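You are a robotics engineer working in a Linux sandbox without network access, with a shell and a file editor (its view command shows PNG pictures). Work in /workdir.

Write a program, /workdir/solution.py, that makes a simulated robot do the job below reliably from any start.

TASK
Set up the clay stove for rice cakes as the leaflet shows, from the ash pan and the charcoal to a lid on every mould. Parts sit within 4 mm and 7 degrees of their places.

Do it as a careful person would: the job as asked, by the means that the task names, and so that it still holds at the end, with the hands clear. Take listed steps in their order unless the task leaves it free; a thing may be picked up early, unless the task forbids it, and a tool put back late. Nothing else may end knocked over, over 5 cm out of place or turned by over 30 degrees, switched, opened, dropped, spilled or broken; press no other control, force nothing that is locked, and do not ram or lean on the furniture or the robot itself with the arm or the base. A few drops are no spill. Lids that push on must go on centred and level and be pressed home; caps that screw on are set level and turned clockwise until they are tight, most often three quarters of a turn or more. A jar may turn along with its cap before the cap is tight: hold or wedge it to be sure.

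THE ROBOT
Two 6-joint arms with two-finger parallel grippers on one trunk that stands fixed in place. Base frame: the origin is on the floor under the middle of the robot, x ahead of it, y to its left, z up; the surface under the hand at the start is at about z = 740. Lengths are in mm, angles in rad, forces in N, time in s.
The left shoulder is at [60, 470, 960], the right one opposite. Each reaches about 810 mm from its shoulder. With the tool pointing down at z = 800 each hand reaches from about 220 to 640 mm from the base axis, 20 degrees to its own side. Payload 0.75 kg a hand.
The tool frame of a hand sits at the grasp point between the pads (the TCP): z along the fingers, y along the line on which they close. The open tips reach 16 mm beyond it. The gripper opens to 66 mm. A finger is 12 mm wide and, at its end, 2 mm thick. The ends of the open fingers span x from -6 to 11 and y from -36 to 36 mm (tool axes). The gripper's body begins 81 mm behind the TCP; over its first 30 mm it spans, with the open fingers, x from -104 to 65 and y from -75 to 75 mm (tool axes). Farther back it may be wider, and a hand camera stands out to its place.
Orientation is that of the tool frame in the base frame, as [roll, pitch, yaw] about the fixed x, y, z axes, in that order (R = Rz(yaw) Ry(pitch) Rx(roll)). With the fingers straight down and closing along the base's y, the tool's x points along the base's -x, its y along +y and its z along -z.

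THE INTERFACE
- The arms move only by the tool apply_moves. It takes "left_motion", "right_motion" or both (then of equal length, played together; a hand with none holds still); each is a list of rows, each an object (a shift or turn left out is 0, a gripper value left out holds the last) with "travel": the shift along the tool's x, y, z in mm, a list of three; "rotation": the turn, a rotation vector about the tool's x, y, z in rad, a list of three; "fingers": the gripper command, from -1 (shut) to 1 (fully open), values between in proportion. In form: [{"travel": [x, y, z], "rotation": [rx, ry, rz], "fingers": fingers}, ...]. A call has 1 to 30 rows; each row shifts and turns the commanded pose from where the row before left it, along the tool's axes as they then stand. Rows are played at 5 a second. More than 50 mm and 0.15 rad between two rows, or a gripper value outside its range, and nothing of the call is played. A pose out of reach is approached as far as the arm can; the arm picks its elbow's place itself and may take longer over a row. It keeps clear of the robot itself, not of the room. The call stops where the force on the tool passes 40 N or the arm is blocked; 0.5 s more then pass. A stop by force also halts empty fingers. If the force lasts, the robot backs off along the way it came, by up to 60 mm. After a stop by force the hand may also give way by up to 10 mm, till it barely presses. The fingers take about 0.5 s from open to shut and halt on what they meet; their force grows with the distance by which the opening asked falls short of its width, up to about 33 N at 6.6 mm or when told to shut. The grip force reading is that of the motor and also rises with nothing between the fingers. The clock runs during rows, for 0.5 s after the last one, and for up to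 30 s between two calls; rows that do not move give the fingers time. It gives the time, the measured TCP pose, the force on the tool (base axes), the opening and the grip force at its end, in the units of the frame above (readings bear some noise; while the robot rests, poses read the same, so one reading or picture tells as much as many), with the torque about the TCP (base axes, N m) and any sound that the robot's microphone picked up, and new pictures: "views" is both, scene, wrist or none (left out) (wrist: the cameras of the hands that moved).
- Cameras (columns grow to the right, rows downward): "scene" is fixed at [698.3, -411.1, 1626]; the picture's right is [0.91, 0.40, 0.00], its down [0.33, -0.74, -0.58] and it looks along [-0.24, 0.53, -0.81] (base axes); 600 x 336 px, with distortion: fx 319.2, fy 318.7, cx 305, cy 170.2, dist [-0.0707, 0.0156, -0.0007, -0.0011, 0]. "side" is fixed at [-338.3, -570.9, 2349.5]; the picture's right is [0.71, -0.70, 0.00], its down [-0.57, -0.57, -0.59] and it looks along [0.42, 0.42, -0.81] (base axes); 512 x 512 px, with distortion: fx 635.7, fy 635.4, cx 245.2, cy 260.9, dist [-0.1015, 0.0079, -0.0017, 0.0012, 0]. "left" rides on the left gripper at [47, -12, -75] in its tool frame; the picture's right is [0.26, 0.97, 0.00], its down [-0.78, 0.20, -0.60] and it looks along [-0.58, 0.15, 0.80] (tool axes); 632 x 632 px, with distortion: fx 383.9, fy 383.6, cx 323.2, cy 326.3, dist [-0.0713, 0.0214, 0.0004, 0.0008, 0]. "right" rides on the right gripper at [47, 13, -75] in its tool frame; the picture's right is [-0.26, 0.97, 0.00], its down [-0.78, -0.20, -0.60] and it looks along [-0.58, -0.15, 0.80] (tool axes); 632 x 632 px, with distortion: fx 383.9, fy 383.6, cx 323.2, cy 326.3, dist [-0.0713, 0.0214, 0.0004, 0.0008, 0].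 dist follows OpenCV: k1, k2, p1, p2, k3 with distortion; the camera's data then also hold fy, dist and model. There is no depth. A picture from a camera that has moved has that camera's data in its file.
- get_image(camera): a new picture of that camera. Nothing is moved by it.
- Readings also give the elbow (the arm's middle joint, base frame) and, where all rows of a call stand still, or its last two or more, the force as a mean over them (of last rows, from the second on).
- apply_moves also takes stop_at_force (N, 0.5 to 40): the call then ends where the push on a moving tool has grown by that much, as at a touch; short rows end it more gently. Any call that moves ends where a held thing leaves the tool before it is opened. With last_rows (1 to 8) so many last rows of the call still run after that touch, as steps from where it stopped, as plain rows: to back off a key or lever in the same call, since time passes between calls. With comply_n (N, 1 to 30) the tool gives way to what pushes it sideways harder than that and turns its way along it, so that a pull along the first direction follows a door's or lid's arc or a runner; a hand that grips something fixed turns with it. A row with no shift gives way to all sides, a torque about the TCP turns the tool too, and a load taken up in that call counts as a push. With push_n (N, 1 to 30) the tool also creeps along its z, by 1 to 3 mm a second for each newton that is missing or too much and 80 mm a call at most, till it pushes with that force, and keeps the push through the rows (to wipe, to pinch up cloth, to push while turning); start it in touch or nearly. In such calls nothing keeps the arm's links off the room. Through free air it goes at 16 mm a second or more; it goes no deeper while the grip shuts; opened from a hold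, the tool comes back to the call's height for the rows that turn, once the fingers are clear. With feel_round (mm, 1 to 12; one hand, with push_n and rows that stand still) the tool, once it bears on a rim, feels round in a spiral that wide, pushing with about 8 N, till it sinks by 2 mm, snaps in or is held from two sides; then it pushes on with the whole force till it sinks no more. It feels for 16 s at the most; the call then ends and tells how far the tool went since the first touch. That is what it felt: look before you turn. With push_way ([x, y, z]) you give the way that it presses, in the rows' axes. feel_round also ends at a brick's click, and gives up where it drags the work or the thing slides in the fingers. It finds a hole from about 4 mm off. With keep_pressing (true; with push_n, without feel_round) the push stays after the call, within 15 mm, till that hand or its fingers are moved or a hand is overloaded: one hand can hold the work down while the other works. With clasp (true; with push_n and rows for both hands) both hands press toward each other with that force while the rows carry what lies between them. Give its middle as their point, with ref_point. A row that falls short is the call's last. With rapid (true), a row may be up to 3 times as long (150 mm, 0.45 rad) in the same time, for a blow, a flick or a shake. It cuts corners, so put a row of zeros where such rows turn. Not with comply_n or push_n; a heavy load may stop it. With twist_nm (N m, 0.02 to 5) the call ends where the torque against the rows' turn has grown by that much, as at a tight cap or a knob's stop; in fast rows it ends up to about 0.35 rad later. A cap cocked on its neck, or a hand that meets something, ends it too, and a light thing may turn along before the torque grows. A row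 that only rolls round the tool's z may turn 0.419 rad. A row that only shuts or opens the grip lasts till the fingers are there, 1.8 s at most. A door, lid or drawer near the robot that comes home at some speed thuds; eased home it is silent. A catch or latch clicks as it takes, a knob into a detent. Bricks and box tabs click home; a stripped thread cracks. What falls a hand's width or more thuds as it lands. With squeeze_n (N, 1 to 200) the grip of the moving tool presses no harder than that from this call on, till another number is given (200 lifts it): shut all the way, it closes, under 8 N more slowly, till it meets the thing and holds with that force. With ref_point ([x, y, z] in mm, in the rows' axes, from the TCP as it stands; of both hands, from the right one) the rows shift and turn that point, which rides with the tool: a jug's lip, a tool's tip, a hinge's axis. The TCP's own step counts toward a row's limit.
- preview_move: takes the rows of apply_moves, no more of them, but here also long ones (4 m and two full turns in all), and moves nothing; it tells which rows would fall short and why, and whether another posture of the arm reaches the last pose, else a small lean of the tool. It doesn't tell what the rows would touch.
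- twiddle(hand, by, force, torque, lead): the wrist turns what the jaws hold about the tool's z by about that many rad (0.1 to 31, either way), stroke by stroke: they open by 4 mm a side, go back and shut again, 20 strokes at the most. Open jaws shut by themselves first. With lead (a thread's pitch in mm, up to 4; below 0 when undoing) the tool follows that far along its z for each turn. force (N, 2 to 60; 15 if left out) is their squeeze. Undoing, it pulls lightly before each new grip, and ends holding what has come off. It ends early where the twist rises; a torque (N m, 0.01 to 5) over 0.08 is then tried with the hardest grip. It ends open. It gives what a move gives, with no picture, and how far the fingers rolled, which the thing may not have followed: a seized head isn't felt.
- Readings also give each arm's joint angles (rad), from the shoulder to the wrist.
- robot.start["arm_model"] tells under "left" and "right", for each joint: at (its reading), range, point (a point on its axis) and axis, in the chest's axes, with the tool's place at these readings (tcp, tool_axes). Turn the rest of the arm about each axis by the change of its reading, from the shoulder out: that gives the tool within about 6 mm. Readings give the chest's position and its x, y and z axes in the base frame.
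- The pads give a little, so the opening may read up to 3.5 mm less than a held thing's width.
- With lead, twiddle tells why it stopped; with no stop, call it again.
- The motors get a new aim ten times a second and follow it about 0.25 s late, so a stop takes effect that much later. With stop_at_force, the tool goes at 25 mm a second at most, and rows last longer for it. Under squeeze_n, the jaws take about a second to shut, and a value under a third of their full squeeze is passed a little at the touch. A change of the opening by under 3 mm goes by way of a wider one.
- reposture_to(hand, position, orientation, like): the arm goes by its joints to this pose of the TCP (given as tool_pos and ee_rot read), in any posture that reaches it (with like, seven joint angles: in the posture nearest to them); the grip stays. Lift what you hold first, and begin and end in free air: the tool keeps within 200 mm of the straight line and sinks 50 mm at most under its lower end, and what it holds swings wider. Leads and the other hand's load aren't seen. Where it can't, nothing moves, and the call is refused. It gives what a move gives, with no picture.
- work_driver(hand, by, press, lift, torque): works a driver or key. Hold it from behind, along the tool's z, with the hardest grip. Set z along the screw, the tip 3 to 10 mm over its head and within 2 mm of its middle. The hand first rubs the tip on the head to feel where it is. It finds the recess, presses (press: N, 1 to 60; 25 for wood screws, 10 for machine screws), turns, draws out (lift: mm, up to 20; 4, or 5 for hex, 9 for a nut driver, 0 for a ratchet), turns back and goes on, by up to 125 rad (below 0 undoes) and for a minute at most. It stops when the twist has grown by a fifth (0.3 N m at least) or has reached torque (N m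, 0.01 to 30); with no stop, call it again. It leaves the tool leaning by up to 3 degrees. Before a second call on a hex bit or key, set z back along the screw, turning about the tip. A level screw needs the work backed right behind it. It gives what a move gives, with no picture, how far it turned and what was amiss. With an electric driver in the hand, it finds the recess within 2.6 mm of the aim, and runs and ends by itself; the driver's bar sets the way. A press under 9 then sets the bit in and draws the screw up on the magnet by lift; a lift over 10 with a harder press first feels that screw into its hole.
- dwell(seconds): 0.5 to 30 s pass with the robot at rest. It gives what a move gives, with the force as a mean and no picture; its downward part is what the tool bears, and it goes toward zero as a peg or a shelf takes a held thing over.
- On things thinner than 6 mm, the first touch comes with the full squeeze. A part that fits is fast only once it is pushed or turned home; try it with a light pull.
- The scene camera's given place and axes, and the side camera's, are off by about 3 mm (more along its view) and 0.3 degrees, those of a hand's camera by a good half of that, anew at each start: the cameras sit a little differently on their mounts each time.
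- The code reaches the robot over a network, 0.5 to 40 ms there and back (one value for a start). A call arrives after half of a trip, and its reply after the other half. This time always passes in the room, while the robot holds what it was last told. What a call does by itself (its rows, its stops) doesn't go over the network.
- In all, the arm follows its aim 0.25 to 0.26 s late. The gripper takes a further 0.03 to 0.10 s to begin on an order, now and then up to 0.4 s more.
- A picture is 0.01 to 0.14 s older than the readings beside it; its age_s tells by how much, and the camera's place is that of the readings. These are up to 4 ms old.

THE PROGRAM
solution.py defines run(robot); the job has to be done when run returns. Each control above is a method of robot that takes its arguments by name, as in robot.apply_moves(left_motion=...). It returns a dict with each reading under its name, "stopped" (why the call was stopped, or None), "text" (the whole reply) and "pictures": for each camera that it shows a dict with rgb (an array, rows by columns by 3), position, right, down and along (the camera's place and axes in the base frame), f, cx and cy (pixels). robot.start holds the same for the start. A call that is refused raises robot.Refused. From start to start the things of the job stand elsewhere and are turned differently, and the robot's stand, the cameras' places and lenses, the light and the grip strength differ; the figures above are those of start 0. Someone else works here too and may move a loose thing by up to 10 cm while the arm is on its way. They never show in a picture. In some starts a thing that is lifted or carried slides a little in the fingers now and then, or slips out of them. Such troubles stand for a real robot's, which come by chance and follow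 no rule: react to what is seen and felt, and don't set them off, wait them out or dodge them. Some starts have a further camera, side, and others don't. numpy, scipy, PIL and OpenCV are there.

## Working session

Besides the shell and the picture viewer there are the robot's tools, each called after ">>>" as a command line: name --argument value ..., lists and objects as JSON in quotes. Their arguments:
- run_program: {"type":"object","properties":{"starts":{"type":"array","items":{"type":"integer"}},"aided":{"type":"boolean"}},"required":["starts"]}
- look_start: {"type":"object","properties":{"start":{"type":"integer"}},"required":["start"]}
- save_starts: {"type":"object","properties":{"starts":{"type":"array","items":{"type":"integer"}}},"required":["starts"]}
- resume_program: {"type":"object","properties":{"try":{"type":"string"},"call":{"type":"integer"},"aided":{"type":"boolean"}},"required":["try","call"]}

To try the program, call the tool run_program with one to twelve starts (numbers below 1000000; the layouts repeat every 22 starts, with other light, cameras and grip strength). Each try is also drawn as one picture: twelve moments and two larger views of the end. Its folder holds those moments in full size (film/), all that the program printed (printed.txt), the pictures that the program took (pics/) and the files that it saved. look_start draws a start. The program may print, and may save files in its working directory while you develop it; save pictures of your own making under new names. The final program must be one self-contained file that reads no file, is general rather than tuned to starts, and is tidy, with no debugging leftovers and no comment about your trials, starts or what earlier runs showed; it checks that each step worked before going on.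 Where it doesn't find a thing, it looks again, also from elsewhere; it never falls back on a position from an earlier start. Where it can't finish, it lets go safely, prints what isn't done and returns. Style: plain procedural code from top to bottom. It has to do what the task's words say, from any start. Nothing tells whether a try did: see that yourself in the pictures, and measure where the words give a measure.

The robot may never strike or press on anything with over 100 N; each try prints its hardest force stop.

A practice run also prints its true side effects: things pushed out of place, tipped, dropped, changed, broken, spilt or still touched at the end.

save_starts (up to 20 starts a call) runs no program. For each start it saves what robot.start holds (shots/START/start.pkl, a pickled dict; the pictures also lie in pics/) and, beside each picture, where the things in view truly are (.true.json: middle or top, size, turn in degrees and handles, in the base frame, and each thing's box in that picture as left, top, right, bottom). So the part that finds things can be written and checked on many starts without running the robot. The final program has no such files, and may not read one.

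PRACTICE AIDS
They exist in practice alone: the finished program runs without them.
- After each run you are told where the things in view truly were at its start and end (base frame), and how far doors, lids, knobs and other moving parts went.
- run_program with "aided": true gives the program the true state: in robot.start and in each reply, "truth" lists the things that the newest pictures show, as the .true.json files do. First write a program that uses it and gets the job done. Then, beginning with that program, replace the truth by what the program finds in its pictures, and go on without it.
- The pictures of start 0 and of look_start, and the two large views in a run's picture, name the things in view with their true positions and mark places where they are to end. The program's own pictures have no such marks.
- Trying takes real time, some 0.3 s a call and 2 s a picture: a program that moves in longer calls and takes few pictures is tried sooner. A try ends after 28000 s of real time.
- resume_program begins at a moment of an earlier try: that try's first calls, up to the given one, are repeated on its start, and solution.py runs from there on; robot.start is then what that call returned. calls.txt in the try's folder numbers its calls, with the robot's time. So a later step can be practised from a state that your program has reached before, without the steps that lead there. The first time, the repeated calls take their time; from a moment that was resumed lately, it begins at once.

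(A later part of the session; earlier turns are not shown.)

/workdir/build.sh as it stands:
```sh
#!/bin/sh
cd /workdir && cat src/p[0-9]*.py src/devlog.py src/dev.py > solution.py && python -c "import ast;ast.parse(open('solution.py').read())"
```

```bash
cd /workdir && cat src/p5_main.py src/devlog.py src/dev.py; cat tmp/chk.py
```

```text
# ---------------------------------------------------------------- the job

def list_seats():
    """The places to fill, in the leaflet's order. Each lies on the stove or on the part in another."""
    def seat(kind, under, pose, entry, play=0.0):
        return Record(kind=kind, under=under, pose=pose, entry=entry, play=play, part=None)

    plate = seat('plate', None, frame(LEVEL['plate'] * UP), 15)
    moulds = [seat('mould', plate, frame(hole + (LEVEL['mould'] - LEVEL['plate']) * UP), 16, 0.8) for hole in HOLES]
    lids = [seat('lid', mould, frame((LEVEL['lid'] - LEVEL['mould']) * UP), 10, 1.5) for mould in moulds]
    return [seat('pan', None, PAN_HOME, 0), seat('basket', None, frame(LEVEL['basket'] * UP), 13), plate] + moulds + lids


def seat_pose(job, seat):
    return upright(place(seat.under.part if seat.under else stove_of(job))) @ seat.pose


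def astray(job, point):
    """How far a point is, sideways, from where the nearest mould stands when all is centred."""
    return min(((point - hole) * [1, 1, 0] for hole in carried(upright(stove_of(job).pose), HOLES)), key=norm)


def aim_at(job, seat):
    """The seat's pose, moved within its play so as to make up for the parts below."""
    pose = seat_pose(job, seat)
    off = astray(job, pose[:3, 3])
    return shifted(pose, -off * min(0.6, seat.play / (norm(off) + 1e-9)))


def misfit(job, thing, seat):
    """How far the part is from its seat, as a share of the 4 mm and 7 degrees allowed.

    The plate is judged at its holes, as their places depend on its turn. The doorway guides the pan,
    so its depth counts most.
    """
    off = inv(seat_pose(job, seat)) @ place(thing)
    turn = 0 if is_round(thing.kind) else wrap(bearing(off[:3, 0]), np.pi)
    shift = norm(off[:3, 3] * ([0.4, 0.8, 0.4] if thing.kind == 'pan' else [1, 1, 0.7])) + 67 * abs(turn) * (thing.kind == 'plate')
    if seat.under:
        shift = max(shift, norm(astray(job, spot(thing))))
    log('  sits', thing.kind, np.round(off[:3, 3], 1), 'astray %.1f' % norm(astray(job, spot(thing))), 'lean', round(lean_of(off) / DEG, 1), 'turn', round(turn / DEG, 1), job, thing.seen and thing.seen.arm, thing)
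    return max(shift / 4, max(abs(turn), lean_of(off)) / (7 * DEG))


def claim(job, seat, allowed):
    """Gives the seat to a part that was seen to sit in it, if there is one."""
    for thing in parts(job, seat.kind):
        if thing.base and thing.seen and not thing.seated and not thing.misses and misfit(job, thing, seat) < allowed:
            seat.part, thing.seated = thing, True
            return True
    return False


def plan_relay(job, seat, thing, tilts, drop):
    """A plan that brings a part to a spot from which an arm can take it on to the seat, or None."""
    target, ways, options = seat_pose(job, seat), fetches(job, thing), []
    if not ways:
        return None
    shoulders = easiest(ways)[1].arm.shoulder, nearer_arm(job, target).shoulder
    spots = free_spots(job, thing.kind, lambda point: sum(norm(point - shoulder) ** 4 for shoulder in shoulders), thing)
    for pose in [on_table(target @ pan_drawn(135))] * (seat.kind == 'pan') + spots:
        first, moved = len(options) < 4 and plan_move(job, ways, pose), imagined(thing.kind, pose)
        then = supposing(job, thing, moved)
        onward = first and plan_move(then, ways_to_take(then, moved, tilts, False), target, drop)
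        options += [(first[0] + 2 * onward[0], first[1])] if onward else []
    return easiest(options)


def plan_unblocking(job, thing):
    """A plan that moves the nearest small part that can be moved away from this one, or None."""
    others = [other for other in parts(job, 'mould') + parts(job, 'lid') if other is not thing and not other.base]
    for other in sorted(others, key=lambda other: norm(spot(other) - spot(thing))):
        best = norm(spot(other) - spot(thing)) < 200 and plan_clearing(job, other, lambda pose: norm(pose[:3, 3] - spot(thing)) > 220)
        if best:
            return best
    return None


def nearer_arm(job, pose):
    return min(job.arms, key=lambda arm: norm(arm.shoulder - pose[:3, 3]))


def choose(job, seat):
    """A plan for the seat, and whether it leads right there.

    If none does, a part is first moved on the table. Only where that fails too are the margins round the hand cut.
    """
    drop, target = pan_way if seat.kind == 'pan' else best_drop, seat_pose(job, seat)
    tilts = TILTS[3:7] if seat.kind == 'pan' else TILTS[:6]
    loose = sorted((thing for thing in parts(job, seat.kind) if not thing.seated),
                   key=lambda thing: norm(spot(thing) - nearer_arm(job, target).shoulder) - 1000 * bool(thing.base))
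    planners = (lambda thing: plan_move(job, ways_to_take(job, thing, tilts, False), target, drop),
                lambda thing: plan_relay(job, seat, thing, tilts, drop), lambda thing: plan_unblocking(job, thing))
    for daring in (0, 4, 9):
        for arm in job.arms:
            arm.daring = daring
        for planner in planners:
            best = next(filter(None, map(planner, loose)), None)
            if best:
                return best[1], planner is planners[0]
    raise Trouble(f'no arm can bring a {seat.kind} to its place')


def try_to_fill(job, seat, allowed):
    take_stock(job)
    if claim(job, seat, allowed):
        return
    if all(thing.seated for thing in parts(job, seat.kind)):
        survey(job, [seat.kind])
    if all(thing.seated for thing in parts(job, seat.kind)):
        raise Trouble(f'no loose {seat.kind} was found')
    if seat.kind == 'pan' and not any(thing.base for thing in job.things):
        make_way_for_pan(job)
    plan, direct = choose(job, seat)
    if not direct:
        return shift_part(job, plan)
    if seat.kind == 'pan' and not plan.thing.base:
        check_doorway(job, plan)
    take(job, plan)
    thing = (slide_in if seat.kind == 'pan' else set_in)(job, plan, seat)
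    thing.misses = int(not thing.seen)
    take_stock(job)
    claim(job, seat, allowed)


def attempt(job, step, *details):
    """Does a step, after clearing up what the one before left undone. Tells whether it went through."""
    try:
        if job.troubled:
            recover(job)
        job.troubled = False
        step(job, *details)
    except (Trouble, job.robot.Refused) as trouble:
        print(trouble)
        job.troubled = True
    return not job.troubled


def fill(job, seat):
    """Works at a seat until a part is seen to sit in it, asking less of it at each try."""
    job.kind = seat.kind
    for allowed in np.linspace(0.42 if seat.kind == 'plate' else 0.7, 0.9, 10):
        if not seat.part:
            attempt(job, try_to_fill, seat, allowed)
    note_covers(job)
    return bool(seat.part)


def note_covers(job):
    """Marks the seated parts that others hide."""
    for seat in job.seats:
        above = [other for other in job.seats if other.under is seat or (seat.kind, other.kind) == ('basket', 'plate')]
        if seat.part:
            seat.part.covered = bool(above) and all(other.part for other in above)


def inspect(job, kind):
    """Looks afresh at the seated parts of a kind, and frees the seats of those that do not sit well."""
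    seats = [seat for seat in job.seats if seat.kind == kind and seat.part and not seat.part.covered]
    for seat in seats:
        seat.part.seen = None
        loosen(job, seat.part, 2, 1.5 * DEG)
    for distance in (230, 280, 200):
        unseen = [seat.part for seat in seats if not seat.part.seen]
        if unseen and kind == 'pan':
            look_for(job, unseen[0], distance)
        elif unseen:
            look_at(job, np.mean([spot(thing) for thing in unseen], 0), distance)
    for seat in seats:
        if not seat.part.seen or misfit(job, seat.part, seat) > 0.9:
            print(f'a {kind} does not sit well')
            seat.part.seated, seat.part.misses, seat.part = False, int(not seat.part.seen), None
    note_covers(job)


def find_parts(job):
    survey(job, COUNT)
    if not parts(job, 'stove'):
        raise Trouble('the stove was not found')
    job.stove_home = spot(stove_of(job)).copy()
    for arm in job.arms:
        arm.leaflet = job.stove_home[:2] + [150, 15]
    for thing in [thing for thing in job.things if leaflet_gap(job.arms[0], spot(thing)[None]) < 0]:
        forget(job, thing)
    survey(job, COUNT)
    job.field = cv2.convexHull(np.float32([spot(thing) + RADIUS[thing.kind] * way(a) for thing in job.things for a in ROUND])[:, :2].copy())
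    find_doorway(job)
    job.stove_goal = stove_goal(job)


def set_up(job):
    """Fills the seats kind by kind, and inspects the moulds, the lids and at last the pan again."""
    for kind, inspected in (('pan', []), ('basket', []), ('plate', []), ('mould', ['mould']), ('lid', ['lid']), ('pan', ['pan'])):
        seats = [seat for seat in job.seats if seat.kind == kind]
        for _ in range(3):
            if not all(seat.part or fill(job, seat) for seat in seats):
                return
            if inspected:
                attempt(job, inspect, kind)
            if all(seat.part for seat in seats):
                break
        else:
            return


def withdraw(job):
    for arm in job.arms:
        go(job, arm, PARKED[arm.name])
        arm.parked = True


def run(robot):
    job = Record(robot=robot, arms=[new_arm('left'), new_arm('right')], things=[], seats=list_seats(), kind=None,
                 troubled=False, last_turn=0.0, pulls=0, doubt=np.diag(np.tile(ERROR_SPREAD, 2) ** 2))
    note(job, robot.start)
    for arm in job.arms:
        arm.command = ideal_joints(arm, read_pose(job, arm))
        take_view(job, arm)
    if any(attempt(job, find_parts) for _ in range(3)):
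        set_up(job)
    finish(job)


def finish(job):
    """Takes the hands clear and tells what is not done. A part that cannot be set down is let go low over what is below."""
    if not any(attempt(job, withdraw) for _ in range(3)):
        for arm in job.arms:
            if arm.held:
                rows = [{'travel': (read_pose(job, arm)[:3, :3].T @ [0, 0, -10]).tolist()}] * 30
                note(job, job.robot.apply_moves(**{arm.name + '_motion': rows}, stop_at_force=12))
                arm.command, arm.held = ideal_joints(arm, read_pose(job, arm)), None
            grip(job, arm, OPEN)
            lift_clear(job, arm)
    undone = [seat.kind for seat in job.seats if not seat.part]
    print('Not done: ' + ', '.join(f'{undone.count(kind)} {kind}' for kind in COUNT if kind in undone) if undone else 'The stove is set up.')

# ---- development log
_lines = []
def log(*words):
    out = []; job = next((w for w in words if hasattr(w, 'things')), None)
    for w in words:
        if w is job or w is None: continue
        if hasattr(w, 'shoulder'):
            out.append(w.name[0].upper() + ' t%d' % round(np.arccos(min(1, -tool(w)[2, 2])) / DEG))
            if w.held: out.append('%s %s op %.1f' % (np.round(step_of(w.plan.hold @ w.grasp) / [1, 1, 1, DEG, DEG, DEG], 1), 'S%.2f' % w.held.found.support if w.held.seen is w.view else 'UNSEEN', w.opening))
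            out.append('[' + ' '.join(t.kind[:2] + '%d' % (100 * t.found.support) for t in job.things if t.seen is w.view and (t.base or t.kind == 'stove')) + ']')
            out.append('miss:' + ','.join(t.kind for t in job.things if t.misses) if any(t.misses for t in job.things) else '')
        elif hasattr(w, 'heading'): out.append('%s %s %s clock %d' % (w.thing.kind, np.round(spot(w.thing)).astype(int), 'S%.2f' % w.thing.found.support if w.thing.seen is w.arm.view else 'UNSEEN', job.reply['clock']))
        elif hasattr(w, 'kind'): out.append('S%.2f' % w.found.support if w.seen else 'UNSEEN')
        else: out.append(str(w))
    _emit(' '.join(o for o in out if o))
_emit = print

# ---- development only: records all calls
import pickle as _pickle, copy as _copy, os as _os
np.set_printoptions(suppress=True, linewidth=200)
class _Rec:
    def __init__(s, robot):
        s._r = robot; s.start = robot.start; s.Refused = robot.Refused; s.log = []; s.states = {}; s._keep('start', {}, robot.start)
    def _keep(s, name, kw, r):
        d = {k: v for k, v in r.items() if k != 'pictures'}
        d['pictures'] = {c: {**{k: v for k, v in p.items() if k != 'rgb'}, 'hash': int(p['rgb'][::7, ::7].astype(np.int64).sum())} for c, p in (r.get('pictures') or {}).items()}
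        s.log.append((name, kw, d))
    def __getattr__(s, name):
        def call(**kw):
            r = getattr(s._r, name)(**kw); s._keep(name, kw, r); return r
        return call
def _emit(text):
    open('dev.txt', 'a').write('%d %s\n' % (len(_rec.log) - 1, text))
_print = print
def print(*words):
    _emit('!! ' + ' '.join(map(str, words))); _print(*words)
class _Pick(_pickle.Pickler):
    def persistent_id(s, o):
        return 'x' if o is _rec or (isinstance(o, Record) and (hasattr(o, 'layers') or hasattr(o, 'on_edge'))) or (isinstance(o, dict) and 'pictures' in o) else None
class _Unpick(_pickle.Unpickler):
    def persistent_load(s, p): return None
_try_to_fill = try_to_fill
def try_to_fill(job, seat, *a):
    import io
    f = io.BytesIO(); _Pick(f).dump(job); _rec.states[len(_rec.log) - 1] = f.getvalue()
    _try_to_fill(job, seat, *a)
_run = run
def run(robot):
    global _rec
    _rec = _Rec(robot)
    try:
        if robot.start['clock'] > 1:
            job = _Unpick(open('/workdir/tmp/resume.pkl', 'rb')).load(); job.robot = _rec; note(job, robot.start)
            _rec.states[0] = open('/workdir/tmp/resume.pkl', 'rb').read()
            set_up(job); finish(job)
        else:
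            _run(_rec)
    finally:
        _pickle.dump(_rec.log, open('log.pkl', 'wb')); _pickle.dump(_rec.states, open('states.pkl', 'wb'))
        _print('clock', _rec.log[-1][2]['clock'], 'calls', len(_rec.log))
# end state against the truth, and the troubles, for the runs with a given number
import sys,glob,pickle,re,numpy as np
for d in sorted(sum((glob.glob(f'/workdir/runs/{a}*') for a in sys.argv[1:]),[]),key=lambda d:(d.split('_')[0],int(d.split('start')[-1]))):
    try: L=pickle.load(open(d+'/log.pkl','rb'))
    except Exception: print(d,'no log'); continue
    T=[e[2]['truth'] for e in L if e[2].get('truth')]
    txt=open(d+'/dev.txt').read().split('\n'); tr=[l[:70] for l in txt if '!!' in l and 'set up' not in l]
    out=''
    if T:
        T=T[-1]; st=[t for t in T if t['name']=='clay stove']; pl=[t for t in T if t['name']=='mould plate']
        if st and pl:
            st,pl=st[0],pl[0]; c=np.array(st['centre'][:2]); a=np.radians(st['yaw']); R=np.array([[np.cos(a),np.sin(a)],[-np.sin(a),np.cos(a)]])
            H=np.array([[0,0]]+[67.8*np.array([np.cos(x),np.sin(x)]) for x in np.radians(30+60*np.arange(6))]); E={}
            for t in T:
                p=R@(t['centre'][:2]-c); n=t['name'].split()[-1]
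                e={'pan':np.hypot(p[0],p[1]+74.3),'basket':np.hypot(*p),'plate':np.hypot(*p)}.get(n,np.linalg.norm(H-p,axis=1).min())
                if n!='stove': E.setdefault(n,[]).append((round(float(e),1),t['tilt']))
            out=' '.join(f'{n} {max(v)[0]}/{max(x[1] for x in v)}' for n,v in E.items())+' dyaw %d'%((pl['yaw']-st['yaw']+90)%180-90)
    ins=[l for l in txt if '  in [' in l]
    print(d.split('/')[-1],'L%d'%(int(d.split('start')[-1])%22),int(L[-1][2]['clock']),'s',out,'| in',len(ins),'| takes',sum(' take ' in l for l in txt),'|',tr[:4],len(tr))
```

```bash
cd /workdir && sleep 200; cat tmp/fakeall.out
```

```text
0 t 554 cpu 17 moved [ 1. 24.] door 115 in 17 drags -35 -35 0 | L0 L0 L22 L22 L0 L0 L0 L0 L0 L0 L0 L16 L28 R8 L0 R36 L0 L0 L0 L0 L8 L32 R0 L0 R0 L0  
1 t 646 cpu 21 moved [ 4. 38.] door 81 in 17 drags 27 22 30 0 | L0 L0 L22 L22 L8 L8 L0 L0 R28 L32 R0 L0 R28 R16 R16 R32 L8 R0 L16 R0 L0 R32 R16 R16 R32  
3 t 503 cpu 15 moved [-0. -2.] door -123 in 17 drags -30 -30 -30 -30 | L0 L28 L28 L0 L0 L0 L0 L0 L0 L0 L8 L16 L28 L32 L0 L0 L0 L0 L0 L32 R16 L0  
2 t 607 cpu 19 moved [-31.  28.] door 110 in 17 drags -35 -30 0 | L0 L0 L0 L0 L28 L28 L0 L0 L0 L0 L0 L0 L0 L16 R8 L0 R40 L0 R8 L0 L0 L0 L8 L32 L32 L46 L0 R0 L0  
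5 t 518 cpu 16 moved [ 4. 38.] door 130 in 17 drags -30 -20 0 | L0 L0 L28 L28 L0 L0 L0 L0 L0 L0 L8 L22 L32 R32 L0 R32 L0 L0 L0 L0 L0 L16 L32 L32  
4 t 739 cpu 28 moved [-10.  13.] door 97 in 17 drags -28 -22 -35 0 | L0 L0 L22 L22 L0 L0 L0 L0 L0 L22 R8 L0 R8 L0 R8 L0 R8 L0 R8 L0 L0 L32 L32 R22 L0 R22 L0 R0 L0 R32  
6 t 661 cpu 22 moved [-1. 42.] door 89 in 17 drags 0 | L0 L0 L0 L0 L28 L28 L0 L0 L0 L0 L0 L0 L16 R0 L0 R0 L0 R43 L0 R0 L0 L0 L16 L16 L22 R0 L0 R0 L0 R8  
7 t 426 cpu 13 moved [ 4. -0.] door 115 in 15 drags -35 -30 0 | L22 L22 L0 L0 L0 L0 L0 L0 L0 L0 L16 L16 L28 L0 L0 L0 L28 R0 L0 L43 {'the fingers missed the lid [[667.0, 55.0], [467.0, -170.0]]': 1} 
9 t 520 cpu 14 moved [-25.   8.] door -127 in 17 drags 35 15 | L0 L28 L28 L0 L0 L0 L0 L0 L0 L0 L8 L22 L28 R0 L0 L0 L0 L0 L16 L32 R49 L0 R0 L0  
8 t 559 cpu 18 moved [ 3. 35.] door 120 in 17 drags -33 -25 0 | L0 L0 L28 L28 L0 L0 L0 L0 L0 L0 L0 L8 L28 L32 R40 L0 L0 L0 L0 L22 L40 L0 R0 L0 R0 L0  
10 t 537 cpu 16 moved [10. 17.] door 118 in 17 drags -30 -30 | L0 L0 L0 L0 L28 L28 L0 L0 L0 L0 L0 L0 L0 L0 L32 L36 L0 R8 L0 L0 L0 L0 L28 L32 L32 R0 L0  
11 t 682 cpu 24 moved [ 31. -12.] door 102 in 17 drags -27 -25 -30 | L0 L0 L22 L22 L0 L0 L0 L0 L0 L0 L8 R16 L16 R0 L0 R0 L0 R0 L0 L0 L22 L32 R0 L16 R46 L0 R0 L0 R22 L0  
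12 t 603 cpu 19 moved [-2. 42.] door -135 in 17 drags 22 20 0 | L0 L0 L0 L0 L28 L28 L0 L0 L0 L0 L0 L0 L16 L32 R22 L0 R16 L0 R28 L0 L0 L0 L0 L8 L32 L32 R0 L0  
13 t 598 cpu 19 moved [ 0. 42.] door 117 in 17 drags -35 -30 0 | L0 L0 L0 L0 L28 L28 L0 L0 L0 L0 L0 L0 L0 L8 L22 L32 R0 L8 L0 L0 L28 L40 L0 R0 L0 R0 L0 R0 L0  
14 t 498 cpu 13 moved [ 0. 42.] door 115 in 17 drags -35 -30 0 | L22 L22 L0 L0 L0 L0 L0 L0 L0 L0 L28 L32 L32 L0 L0 L0 L16 L22 R22 L0 R0 L0  
15 t 551 cpu 17 moved [-28.  38.] door 119 in 17 drags -35 -25 | L22 L22 L0 L0 L0 L0 L0 L0 L0 L28 L40 L0 R0 L0 R28 L0 L0 L0 L0 L8 L16 R8 L0 R0 L0  
16 t 567 cpu 16 moved [-2. -6.] door 111 in 17 drags -25 -27 -20 | L0 L0 L28 L28 L0 L0 L0 L0 L0 L0 L22 L28 L28 L28 R0 L0 L0 L0 L0 L16 R0 L0 R0 L0 R32 L0  
17 t 530 cpu 15 moved [-3. -3.] door 114 in 17 drags -33 -35 0 | L0 L0 L28 L28 L0 L0 L0 L0 L0 L0 L0 L0 L22 L28 R28 L0 L0 L0 L0 L22 L28 R0 L0 L32 L0  
18 t 682 cpu 25 moved [-0. 42.] door -179 in 17 drags 0 | L0 L28 L28 L0 L0 L8 L8 L0 R0 L0 R0 L0 R16 L8 R0 L16 R0 L22 R8 L8 L8 L0 L22 L32 R32 L22 R8 L22 R43 L8  
19 t 578 cpu 16 moved [26. 41.] door 115 in 17 drags -35 -25 | L0 L0 L22 L22 L0 L0 L0 L0 L0 L0 L8 L22 R0 L0 R32 L0 R0 L0 L0 L0 L0 L8 L32 R0 L0 R8 L0  
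21 t 529 cpu 14 moved [-17.  18.] door 105 in 17 drags -35 -20 -20 0 | L0 L0 L36 L36 L28 L28 L0 L0 L0 L0 L0 L0 L0 L28 L32 R0 L0 R0 L0 L8 L0 L0 L0 L0 L8 L28  
20 t 636 cpu 17 moved [ 6. 34.] door 106 in 17 drags -25 -22 -30 | L0 L0 L0 L0 L28 L28 L0 L0 L0 L0 L0 L0 L0 L22 L28 R0 L0 R22 L0 L0 L0 L32 L40 L0 R0 L0 R0 L0 R0 L0  
```

```bash
cd /workdir && ./build.sh && cp -r src tmp/src_018
```

```text
(no output)
```

>>> run_program --starts '[33,42,44,46,47,49,50,52,56,57]' --aided true

```text
start 33: the program ran to its end; ended at 822 s after 470 calls; force stops 1, the hardest at 40 N; side effects: none; picture: runs/018_start33/film.png
truly, at the start (base frame, mm): clay stove middle [466.0, 166.0, 800.0], turned -86.0 degrees; ash pan middle [270.0, 444.0, 756.0], turned 11.0 degrees; charcoal basket middle [281.0, 624.0, 768.0], turned -132.0 degrees; mould plate middle [498.0, 471.0, 745.0], turned -86.0 degrees; clay mould middle [278.0, 66.0, 751.0], turned -105.0 degrees; mould lid middle [304.0, -124.0, 757.0], turned 94.0 degrees; clay mould middle [561.0, -315.0, 751.0], turned -175.0 degrees; mould lid middle [271.0, 253.0, 757.0], turned -150.0 degrees; clay mould middle [275.0, -348.0, 751.0], turned 154.0 degrees; mould lid middle [271.0, -213.0, 757.0], turned 50.0 degrees; clay mould middle [386.0, -45.0, 751.0], turned -105.0 degrees; mould lid middle [401.0, -134.0, 757.0], turned 18.0 degrees; clay mould middle [494.0, -204.0, 751.0], turned 98.0 degrees; mould lid middle [654.0, -58.0, 757.0], turned -118.0 degrees; clay mould middle [511.0, -30.0, 751.0], turned -125.0 degrees; mould lid middle [637.0, -188.0, 757.0], turned 64.0 degrees
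truly, at the end (base frame, mm): clay stove middle [485.0, 156.0, 800.0], turned -167.0 degrees; ash pan middle [469.0, 229.0, 764.0], turned -166.0 degrees; charcoal basket middle [483.0, 157.0, 812.0], turned 153.0 degrees; mould plate middle [484.0, 156.0, 857.0], turned -166.0 degrees; clay mould middle [484.0, 155.0, 861.0], turned -76.0 degrees; mould lid middle [469.0, 222.0, 884.0], turned 126.0 degrees; clay mould middle [551.0, 137.0, 861.0], turned -71.0 degrees; mould lid middle [484.0, 156.0, 884.0], turned -106.0 degrees; clay mould middle [435.0, 110.0, 861.0], turned 121.0 degrees; mould lid middle [435.0, 109.0, 884.0], turned 78.0 degrees; clay mould middle [535.0, 202.0, 861.0], turned -32.0 degrees; mould lid middle [420.0, 174.0, 884.0], turned 39.0 degrees; clay mould middle [420.0, 174.0, 861.0], turned -161.0 degrees; mould lid middle [502.0, 90.0, 884.0], turned -4.0 degrees; clay mould middle [469.0, 223.0, 861.0], turned -64.0 degrees; mould lid middle [552.0, 136.0, 884.0], turned 155.0 degrees
The stove is set up.
clock 822.1 calls 471

start 42: the program ran to its end; ended at 780 s after 460 calls; force stops 0; side effects: none; picture: runs/018_start42/film.png
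truly, at the start (base frame, mm): clay stove middle [474.0, 229.0, 800.0], turned -86.0 degrees; ash pan middle [259.0, 434.0, 756.0], turned -19.0 degrees; charcoal basket middle [279.0, 622.0, 768.0], turned 117.0 degrees; mould plate middle [489.0, 546.0, 745.0], turned -92.0 degrees; clay mould middle [263.0, 263.0, 751.0], turned -30.0 degrees; mould lid middle [479.0, -288.0, 757.0], turned -52.0 degrees; clay mould middle [284.0, -127.0, 751.0], turned 67.0 degrees; mould lid middle [453.0, 35.0, 757.0], turned -74.0 degrees; clay mould middle [485.0, -119.0, 751.0], turned 13.0 degrees; mould lid middle [262.0, -233.0, 757.0], turned -60.0 degrees; clay mould middle [277.0, 119.0, 751.0], turned -8.0 degrees; mould lid middle [369.0, 9.0, 757.0], turned -82.0 degrees; clay mould middle [632.0, -183.0, 751.0], turned -127.0 degrees; mould lid middle [388.0, -149.0, 757.0], turned 142.0 degrees; clay mould middle [560.0, 20.0, 751.0], turned 65.0 degrees; mould lid middle [674.0, 77.0, 757.0], turned -103.0 degrees
truly, at the end (base frame, mm): clay stove middle [473.0, 273.0, 800.0], turned -151.0 degrees; ash pan middle [438.0, 339.0, 764.0], turned -150.0 degrees; charcoal basket middle [472.0, 273.0, 812.0], turned 56.0 degrees; mould plate middle [472.0, 273.0, 857.0], turned -151.0 degrees; clay mould middle [473.0, 273.0, 861.0], turned 91.0 degrees; mould lid middle [542.0, 272.0, 884.0], turned 22.0 degrees; clay mould middle [439.0, 334.0, 861.0], turned 126.0 degrees; mould lid middle [440.0, 334.0, 884.0], turned -44.0 degrees; clay mould middle [437.0, 216.0, 861.0], turned 14.0 degrees; mould lid middle [506.0, 213.0, 884.0], turned -16.0 degrees; clay mould middle [508.0, 332.0, 861.0], turned 66.0 degrees; mould lid middle [509.0, 331.0, 884.0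], turned -38.0 degrees; clay mould middle [541.0, 273.0, 861.0], turned -38.0 degrees; mould lid middle [406.0, 275.0, 884.0], turned 174.0 degrees; clay mould middle [405.0, 275.0, 861.0], turned 112.0 degrees; mould lid middle [438.0, 215.0, 884.0], turned -41.0 degrees
The stove is set up.
clock 779.7 calls 461

start 44: the program ran to its end; ended at 1756 s after 534 calls; force stops 0; side effects: none; picture: runs/018_start44/film.png
truly, at the start (base frame, mm): clay stove middle [486.0, 277.0, 800.0], turned -85.0 degrees; ash pan middle [273.0, 493.0, 756.0], turned -6.0 degrees; charcoal basket middle [261.0, 692.0, 768.0], turned 138.0 degrees; mould plate middle [492.0, 609.0, 745.0], turned -77.0 degrees; clay mould middle [270.0, 266.0, 751.0], turned -61.0 degrees; mould lid middle [258.0, -22.0, 757.0], turned -52.0 degrees; clay mould middle [278.0, -109.0, 751.0], turned -95.0 degrees; mould lid middle [260.0, 166.0, 757.0], turned -103.0 degrees; clay mould middle [346.0, -4.0, 751.0], turned -86.0 degrees; mould lid middle [399.0, -139.0, 757.0], turned -101.0 degrees; clay mould middle [360.0, 84.0, 751.0], turned -92.0 degrees; mould lid middle [313.0, -196.0, 757.0], turned -81.0 degrees; clay mould middle [479.0, -47.0, 751.0], turned -42.0 degrees; mould lid middle [514.0, 69.0, 757.0], turned -90.0 degrees; clay mould middle [635.0, -81.0, 751.0], turned -171.0 degrees; mould lid middle [529.0, -198.0, 757.0], turned 41.0 degrees
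truly, at the end (base frame, mm): clay stove middle [492.0, 299.0, 800.0], turned -157.0 degrees; ash pan middle [464.0, 368.0, 764.0], turned -156.0 degrees; charcoal basket middle [491.0, 297.0, 812.0], turned 71.0 degrees; mould plate middle [522.0, 400.0, 866.0], turned -136.0 degrees; clay mould middle [270.0, 266.0, 751.0], turned -61.0 degrees; mould lid middle [258.0, -22.0, 757.0], turned -52.0 degrees; clay mould middle [278.0, -109.0, 751.0], turned -95.0 degrees; mould lid middle [260.0, 166.0, 757.0], turned -103.0 degrees; clay mould middle [346.0, -4.0, 751.0], turned -86.0 degrees; mould lid middle [399.0, -139.0, 757.0], turned -101.0 degrees; clay mould middle [360.0, 84.0, 751.0], turned -92.0 degrees; mould lid middle [313.0, -196.0, 757.0], turned -81.0 degrees; clay mould middle [479.0, -47.0, 751.0], turned -42.0 degrees; mould lid middle [514.0, 69.0, 757.0], turned -90.0 degrees; clay mould middle [635.0, -81.0, 751.0], turned -171.0 degrees; mould lid middle [529.0, -198.0, 757.0], turned 41.0 degrees
the fingers landed on the plate
the plate is not where it was seen
the left arm was stopped: stopped in row 20 (left hand): the held thing left the tool; the commanded pose is now the measured one
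no loose plate was found
no loose plate was found
no loose plate was found
no loose plate was found
no loose plate was found
no loose plate was found
no loose plate was found
no loose plate was found
no loose plate was found
Not done: 1 plate, 7 mould, 7 lid
clock 1756.0 calls 535

start 46: the program ran to its end; ended at 811 s after 520 calls; force stops 0; side effects: none; picture: runs/018_start46/film.png
truly, at the start (base frame, mm): clay stove middle [492.0, 214.0, 800.0], turned -95.0 degrees; ash pan middle [280.0, 388.0, 756.0], turned 6.0 degrees; charcoal basket middle [299.0, 718.0, 768.0], turned -2.0 degrees; mould plate middle [516.0, 522.0, 745.0], turned -88.0 degrees; clay mould middle [247.0, 102.0, 751.0], turned -93.0 degrees; mould lid middle [252.0, -83.0, 757.0], turned 26.0 degrees; clay mould middle [300.0, -262.0, 751.0], turned -7.0 degrees; mould lid middle [350.0, -27.0, 757.0], turned 145.0 degrees; clay mould middle [551.0, -218.0, 751.0], turned 150.0 degrees; mould lid middle [239.0, 20.0, 757.0], turned -84.0 degrees; clay mould middle [251.0, 243.0, 751.0], turned 11.0 degrees; mould lid middle [452.0, -96.0, 757.0], turned 27.0 degrees; clay mould middle [661.0, -113.0, 751.0], turned 76.0 degrees; mould lid middle [643.0, 17.0, 757.0], turned 39.0 degrees; clay mould middle [486.0, 15.0, 751.0], turned -110.0 degrees; mould lid middle [349.0, -151.0, 757.0], turned 52.0 degrees
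truly, at the end (base frame, mm): clay stove middle [489.0, 254.0, 800.0], turned -44.0 degrees; ash pan middle [439.0, 199.0, 764.0], turned -44.0 degrees; charcoal basket middle [488.0, 254.0, 812.0], turned -75.0 degrees; mould plate middle [490.0, 254.0, 857.0], turned -44.0 degrees; clay mould middle [423.0, 271.0, 861.0], turned 42.0 degrees; mould lid middle [443.0, 204.0, 884.0], turned 82.0 degrees; clay mould middle [508.0, 189.0, 861.0], turned 39.0 degrees; mould lid middle [423.0, 271.0, 884.0], turned 176.0 degrees; clay mould middle [471.0, 319.0, 861.0], turned -134.0 degrees; mould lid middle [489.0, 254.0, 884.0], turned 51.0 degrees; clay mould middle [489.0, 253.0, 861.0], turned 12.0 degrees; mould lid middle [556.0, 238.0, 884.0], turned 43.0 degrees; clay mould middle [537.0, 303.0, 861.0], turned -179.0 degrees; mould lid middle [536.0, 302.0, 884.0], turned 117.0 degrees; clay mould middle [443.0, 204.0, 861.0], turned -153.0 degrees; mould lid middle [506.0, 189.0, 884.0], turned 85.0 degrees
the pan is not where it was seen
the plate slipped out of the fingers
the fingers landed on the lid
the fingers landed on the lid
The stove is set up.
clock 811.4 calls 521

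start 47: the program ran to its end; ended at 2150 s after 730 calls; force stops 0; side effects: cs mould2 on the floor; picture: runs/018_start47/film.png
truly, at the start (base frame, mm): clay stove middle [484.0, 375.0, 800.0], turned 87.0 degrees; ash pan middle [293.0, 634.0, 756.0], turned 8.0 degrees; charcoal basket middle [279.0, 886.0, 768.0], turned -154.0 degrees; mould plate middle [483.0, 667.0, 745.0], turned -88.0 degrees; clay mould middle [279.0, 281.0, 751.0], turned -164.0 degrees; mould lid middle [266.0, 45.0, 757.0], turned -121.0 degrees; clay mould middle [279.0, -92.0, 751.0], turned 87.0 degrees; mould lid middle [342.0, 188.0, 757.0], turned -67.0 degrees; clay mould middle [355.0, 68.0, 751.0], turned -91.0 degrees; mould lid middle [432.0, 74.0, 757.0], turned -86.0 degrees; clay mould middle [276.0, 396.0, 751.0], turned -70.0 degrees; mould lid middle [597.0, -141.0, 757.0], turned -56.0 degrees; clay mould middle [557.0, -19.0, 751.0], turned -85.0 degrees; mould lid middle [520.0, 175.0, 757.0], turned -87.0 degrees; clay mould middle [445.0, -17.0, 751.0], turned 158.0 degrees; mould lid middle [653.0, 91.0, 757.0], turned -141.0 degrees
truly, at the end (base frame, mm): clay stove middle [481.0, 374.0, 800.0], turned -23.0 degrees; ash pan middle [452.0, 306.0, 764.0], turned -23.0 degrees; charcoal basket middle [481.0, 374.0, 812.0], turned 139.0 degrees; mould plate middle [481.0, 374.0, 857.0], turned 157.0 degrees; clay mould middle [549.0, 382.0, 861.0], turned -127.0 degrees; mould lid middle [265.0, 46.0, 757.0], turned -121.0 degrees; clay mould middle [508.0, 437.0, 861.0], turned 94.0 degrees; mould lid middle [247.0, 476.0, 757.0], turned -22.0 degrees; clay mould middle [226.0, -143.0, 11.0], turned 82.0 degrees;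 mould lid middle [444.0, 70.0, 757.0], turned -87.0 degrees; clay mould middle [482.0, 374.0, 861.0], turned 72.0 degrees; mould lid middle [597.0, -141.0, 757.0], turned -56.0 degrees; clay mould middle [415.0, 366.0, 861.0], turned -21.0 degrees; mould lid middle [520.0, 175.0, 757.0], turned -87.0 degrees; clay mould middle [440.0, 429.0, 861.0], turned -164.0 degrees; mould lid middle [653.0, 91.0, 757.0], turned -141.0 degrees
the left arm was stopped: stopped in row 11 (left hand): the held thing left the tool; the commanded pose is now the measured one
no loose mould was found
no loose mould was found
no loose mould was found
no loose mould was found
no loose mould was found
no loose mould was found
no loose mould was found
no loose mould was found
no loose mould was found
no loose mould was found
Not done: 1 mould, 7 lid
clock 2149.5 calls 731

start 49: the program ran to its end; ended at 692 s after 431 calls; force stops 0; side effects: none; picture: runs/018_start49/film.png
truly, at the start (base frame, mm): clay stove middle [537.0, 385.0, 800.0], turned -90.0 degrees; ash pan middle [359.0, 624.0, 756.0], turned 17.0 degrees; charcoal basket middle [366.0, 860.0, 768.0], turned -94.0 degrees; mould plate middle [562.0, 714.0, 745.0], turned 87.0 degrees; clay mould middle [290.0, 272.0, 751.0], turned 45.0 degrees; mould lid middle [316.0, 115.0, 757.0], turned 113.0 degrees; clay mould middle [433.0, -17.0, 751.0], turned -159.0 degrees; mould lid middle [377.0, 203.0, 757.0], turned -94.0 degrees; clay mould middle [635.0, -117.0, 751.0], turned -38.0 degrees; mould lid middle [334.0, -2.0, 757.0], turned -111.0 degrees; clay mould middle [540.0, 177.0, 751.0], turned -70.0 degrees; mould lid middle [548.0, 82.0, 757.0], turned -101.0 degrees; clay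 mould middle [650.0, 104.0, 751.0], turned -142.0 degrees; mould lid middle [715.0, 259.0, 757.0], turned 170.0 degrees; clay mould middle [580.0, -27.0, 751.0], turned 103.0 degrees; mould lid middle [380.0, -142.0, 757.0], turned 52.0 degrees
truly, at the end (base frame, mm): clay stove middle [540.0, 417.0, 800.0], turned -136.0 degrees; ash pan middle [489.0, 472.0, 764.0], turned -137.0 degrees; charcoal basket middle [538.0, 418.0, 812.0], turned -154.0 degrees; mould plate middle [539.0, 417.0, 857.0], turned 45.0 degrees; clay mould middle [539.0, 418.0, 861.0], turned 89.0 degrees; mould lid middle [492.0, 466.0, 884.0], turned 172.0 degrees; clay mould middle [473.0, 401.0, 861.0], turned -99.0 degrees; mould lid middle [557.0, 482.0, 884.0], turned -49.0 degrees; clay mould middle [606.0, 433.0, 861.0], turned -71.0 degrees; mould lid middle [473.0, 399.0, 884.0], turned -66.0 degrees; clay mould middle [492.0, 466.0, 861.0], turned -40.0 degrees; mould lid middle [523.0, 351.0, 884.0], turned -87.0 degrees; clay mould middle [522.0, 352.0, 861.0], turned -96.0 degrees; mould lid middle [586.0, 368.0, 884.0], turned 171.0 degrees; clay mould middle [586.0, 369.0, 861.0], turned 165.0 degrees; mould lid middle [606.0, 434.0, 884.0], turned 112.0 degrees
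the pan slipped out of the fingers
the left arm was stopped: stopped in row 20 (left hand): the held thing left the tool; the commanded pose is now the measured one
The stove is set up.
clock 691.9 calls 432

start 50: the program ran to its end; ended at 798 s after 465 calls; force stops 0; side effects: none; picture: runs/018_start50/film.png
truly, at the start (base frame, mm): clay stove middle [457.0, 249.0, 800.0], turned 179.0 degrees; ash pan middle [260.0, 439.0, 756.0], turned 5.0 degrees; charcoal basket middle [274.0, 726.0, 768.0], turned 97.0 degrees; mould plate middle [480.0, 598.0, 745.0], turned -82.0 degrees; clay mould middle [270.0, 173.0, 751.0], turned 98.0 degrees; mould lid middle [271.0, -255.0, 757.0], turned -73.0 degrees; clay mould middle [487.0, -224.0, 751.0], turned 168.0 degrees; mould lid middle [356.0, 32.0, 757.0], turned 128.0 degrees; clay mould middle [265.0, -115.0, 751.0], turned 127.0 degrees; mould lid middle [355.0, -79.0, 757.0], turned -86.0 degrees; clay mould middle [256.0, 15.0, 751.0], turned -152.0 degrees; mould lid middle [467.0, -15.0, 757.0], turned -89.0 degrees; clay mould middle [475.0, -105.0, 751.0], turned 32.0 degrees; mould lid middle [574.0, 67.0, 757.0], turned -84.0 degrees; clay mould middle [611.0, -22.0, 751.0], turned 6.0 degrees; mould lid middle [577.0, -194.0, 757.0], turned 60.0 degrees
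truly, at the end (base frame, mm): clay stove middle [455.0, 290.0, 800.0], turned 178.0 degrees; ash pan middle [458.0, 365.0, 764.0], turned 179.0 degrees; charcoal basket middle [453.0, 291.0, 812.0], turned 6.0 degrees; mould plate middle [454.0, 291.0, 857.0], turned 178.0 degrees; clay mould middle [455.0, 291.0, 861.0], turned 110.0 degrees; mould lid middle [454.0, 223.0, 884.0], turned -44.0 degrees; clay mould middle [513.0, 254.0, 861.0], turned -118.0 degrees; mould lid middle [514.0, 324.0, 884.0], turned -158.0 degrees; clay mould middle [456.0, 358.0, 861.0], turned 170.0 degrees; mould lid middle [457.0, 358.0, 884.0], turned -58.0 degrees; clay mould middle [514.0, 323.0, 861.0], turned -108.0 degrees; mould lid middle [397.0, 325.0, 884.0], turned -75.0 degrees; clay mould middle [397.0, 326.0, 861.0], turned 75.0 degrees; mould lid middle [394.0, 258.0, 884.0], turned -70.0 degrees; clay mould middle [453.0, 222.0, 861.0], turned 86.0 degrees; mould lid middle [513.0, 255.0, 884.0], turned 104.0 degrees
the pan is not where it was seen
the stove is not where it was seen
The stove is set up.
clock 797.5 calls 466

start 52: the program ran to its end; ended at 697 s after 436 calls; force stops 0; side effects: none; picture: runs/018_start52/film.png
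truly, at the start (base frame, mm): clay stove middle [467.0, 349.0, 800.0], turned -92.0 degrees; ash pan middle [261.0, 509.0, 756.0], turned 10.0 degrees; charcoal basket middle [252.0, 721.0, 768.0], turned -67.0 degrees; mould plate middle [486.0, 700.0, 745.0], turned -106.0 degrees; clay mould middle [255.0, 325.0, 751.0], turned 30.0 degrees; mould lid middle [263.0, 78.0, 757.0], turned -63.0 degrees; clay mould middle [259.0, -74.0, 751.0], turned 155.0 degrees; mould lid middle [274.0, 225.0, 757.0], turned 90.0 degrees; clay mould middle [370.0, -35.0, 751.0], turned -163.0 degrees; mould lid middle [666.0, 83.0, 757.0], turned 101.0 degrees; clay mould middle [454.0, 159.0, 751.0], turned -70.0 degrees; mould lid middle [336.0, -232.0, 757.0], turned -103.0 degrees; clay mould middle [555.0, 26.0, 751.0], turned 15.0 degrees; mould lid middle [658.0, 243.0, 757.0], turned -128.0 degrees; clay mould middle [634.0, -77.0, 751.0], turned 100.0 degrees; mould lid middle [474.0, -159.0, 757.0], turned 96.0 degrees
truly, at the end (base frame, mm): clay stove middle [475.0, 376.0, 800.0], turned -145.0 degrees; ash pan middle [433.0, 438.0, 764.0], turned -145.0 degrees; charcoal basket middle [475.0, 376.0, 812.0], turned -137.0 degrees; mould plate middle [474.0, 376.0, 857.0], turned -145.0 degrees; clay mould middle [474.0, 377.0, 861.0], turned 35.0 degrees; mould lid middle [502.0, 438.0, 884.0], turned 3.0 degrees; clay mould middle [436.0, 431.0, 861.0], turned 145.0 degrees; mould lid middle [475.0, 376.0, 884.0], turned 125.0 degrees; clay mould middle [407.0, 370.0, 861.0], turned -115.0 degrees; mould lid middle [445.0, 315.0, 884.0], turned 49.0 degrees; clay mould middle [502.0, 438.0, 861.0], turned -7.0 degrees; mould lid middle [542.0, 383.0,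 884.0], turned -68.0 degrees; clay mould middle [445.0, 315.0, 861.0], turned -21.0 degrees; mould lid middle [407.0, 370.0, 884.0], turned -123.0 degrees; clay mould middle [543.0, 382.0, 861.0], turned -141.0 degrees; mould lid middle [513.0, 321.0, 884.0], turned 131.0 degrees
the fingers missed the mould
the mould is not where it was seen
The stove is set up.
clock 697.5 calls 437

start 56: the program ran to its end; ended at 749 s after 466 calls; force stops 0; side effects: none; picture: runs/018_start56/film.png
truly, at the start (base frame, mm): clay stove middle [476.0, 306.0, 800.0], turned -88.0 degrees; ash pan middle [281.0, 325.0, 756.0], turned 176.0 degrees; charcoal basket middle [337.0, 806.0, 768.0], turned 6.0 degrees; mould plate middle [430.0, 594.0, 745.0], turned -180.0 degrees; clay mould middle [257.0, 173.0, 751.0], turned 173.0 degrees; mould lid middle [262.0, 31.0, 757.0], turned -92.0 degrees; clay mould middle [602.0, -84.0, 751.0], turned -17.0 degrees; mould lid middle [357.0, 120.0, 757.0], turned -90.0 degrees; clay mould middle [256.0, -211.0, 751.0], turned 79.0 degrees; mould lid middle [395.0, -245.0, 757.0], turned -20.0 degrees; clay mould middle [433.0, 124.0, 751.0], turned -89.0 degrees; mould lid middle [349.0, 22.0, 757.0], turned -56.0 degrees; clay mould middle [445.0, -4.0, 751.0], turned 115.0 degrees; mould lid middle [533.0, 116.0, 757.0], turned -87.0 degrees; clay mould middle [702.0, 239.0, 751.0], turned -27.0 degrees; mould lid middle [575.0, 35.0, 757.0], turned -16.0 degrees
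truly, at the end (base frame, mm): clay stove middle [475.0, 350.0, 800.0], turned -44.0 degrees; ash pan middle [423.0, 296.0, 764.0], turned -45.0 degrees; charcoal basket middle [473.0, 350.0, 812.0], turned -53.0 degrees; mould plate middle [475.0, 349.0, 857.0], turned 136.0 degrees; clay mould middle [475.0, 349.0, 861.0], turned 174.0 degrees; mould lid middle [541.0, 332.0, 884.0], turned -46.0 degrees; clay mould middle [493.0, 285.0, 861.0], turned 76.0 degrees; mould lid middle [475.0, 349.0, 884.0], turned -59.0 degrees; clay mould middle [409.0, 367.0, 861.0], turned 95.0 degrees; mould lid middle [493.0, 284.0, 884.0], turned 42.0 degrees; clay mould middle [540.0, 333.0, 861.0], turned -58.0 degrees; mould lid middle [522.0, 399.0, 884.0], turned -9.0 degrees; clay mould middle [521.0, 398.0, 861.0], turned 146.0 degrees; mould lid middle [457.0, 415.0, 884.0], turned -63.0 degrees; clay mould middle [457.0, 414.0, 861.0], turned -64.0 degrees; mould lid middle [427.0, 301.0, 884.0], turned 0.0 degrees
The stove is set up.
clock 749.2 calls 467

start 57: the program ran to its end; ended at 700 s after 424 calls; force stops 0; side effects: none; picture: runs/018_start57/film.png
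truly, at the start (base frame, mm): clay stove middle [468.0, 268.0, 800.0], turned -88.0 degrees; ash pan middle [289.0, 505.0, 756.0], turned 0.0 degrees; charcoal basket middle [268.0, 712.0, 768.0], turned 165.0 degrees; mould plate middle [482.0, 597.0, 745.0], turned -86.0 degrees; clay mould middle [291.0, 202.0, 751.0], turned 95.0 degrees; mould lid middle [257.0, 13.0, 757.0], turned 80.0 degrees; clay mould middle [252.0, -85.0, 751.0], turned -87.0 degrees; mould lid middle [391.0, 80.0, 757.0], turned -91.0 degrees; clay mould middle [345.0, -10.0, 751.0], turned -94.0 degrees; mould lid middle [364.0, -191.0, 757.0], turned 180.0 degrees; clay mould middle [486.0, 83.0, 751.0], turned 2.0 degrees; mould lid middle [640.0, 32.0, 757.0], turned -171.0 degrees; clay mould middle [347.0, -102.0, 751.0], turned 77.0 degrees; mould lid middle [446.0, -80.0, 757.0], turned -28.0 degrees; clay mould middle [539.0, -17.0, 751.0], turned -112.0 degrees; mould lid middle [554.0, -179.0, 757.0], turned 89.0 degrees
truly, at the end (base frame, mm): clay stove middle [471.0, 308.0, 800.0], turned -145.0 degrees; ash pan middle [430.0, 371.0, 764.0], turned -145.0 degrees; charcoal basket middle [470.0, 307.0, 812.0], turned 96.0 degrees; mould plate middle [471.0, 308.0, 857.0], turned -145.0 degrees; clay mould middle [471.0, 309.0, 861.0], turned 177.0 degrees; mould lid middle [500.0, 370.0, 884.0], turned 130.0 degrees; clay mould middle [405.0, 302.0, 861.0], turned 39.0 degrees; mould lid middle [432.0, 364.0, 884.0], turned -55.0 degrees; clay mould middle [500.0, 371.0, 861.0], turned -12.0 degrees; mould lid middle [510.0, 252.0, 884.0], turned -129.0 degrees; clay mould middle [431.0, 364.0, 861.0], turned 40.0 degrees; mould lid middle [442.0, 248.0, 884.0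], turned 140.0 degrees; clay mould middle [442.0, 247.0, 861.0], turned 68.0 degrees; mould lid middle [405.0, 303.0, 884.0], turned -6.0 degrees; clay mould middle [510.0, 251.0, 861.0], turned -91.0 degrees; mould lid middle [540.0, 315.0, 884.0], turned 156.0 degrees
The stove is set up.
clock 699.9 calls 425
```

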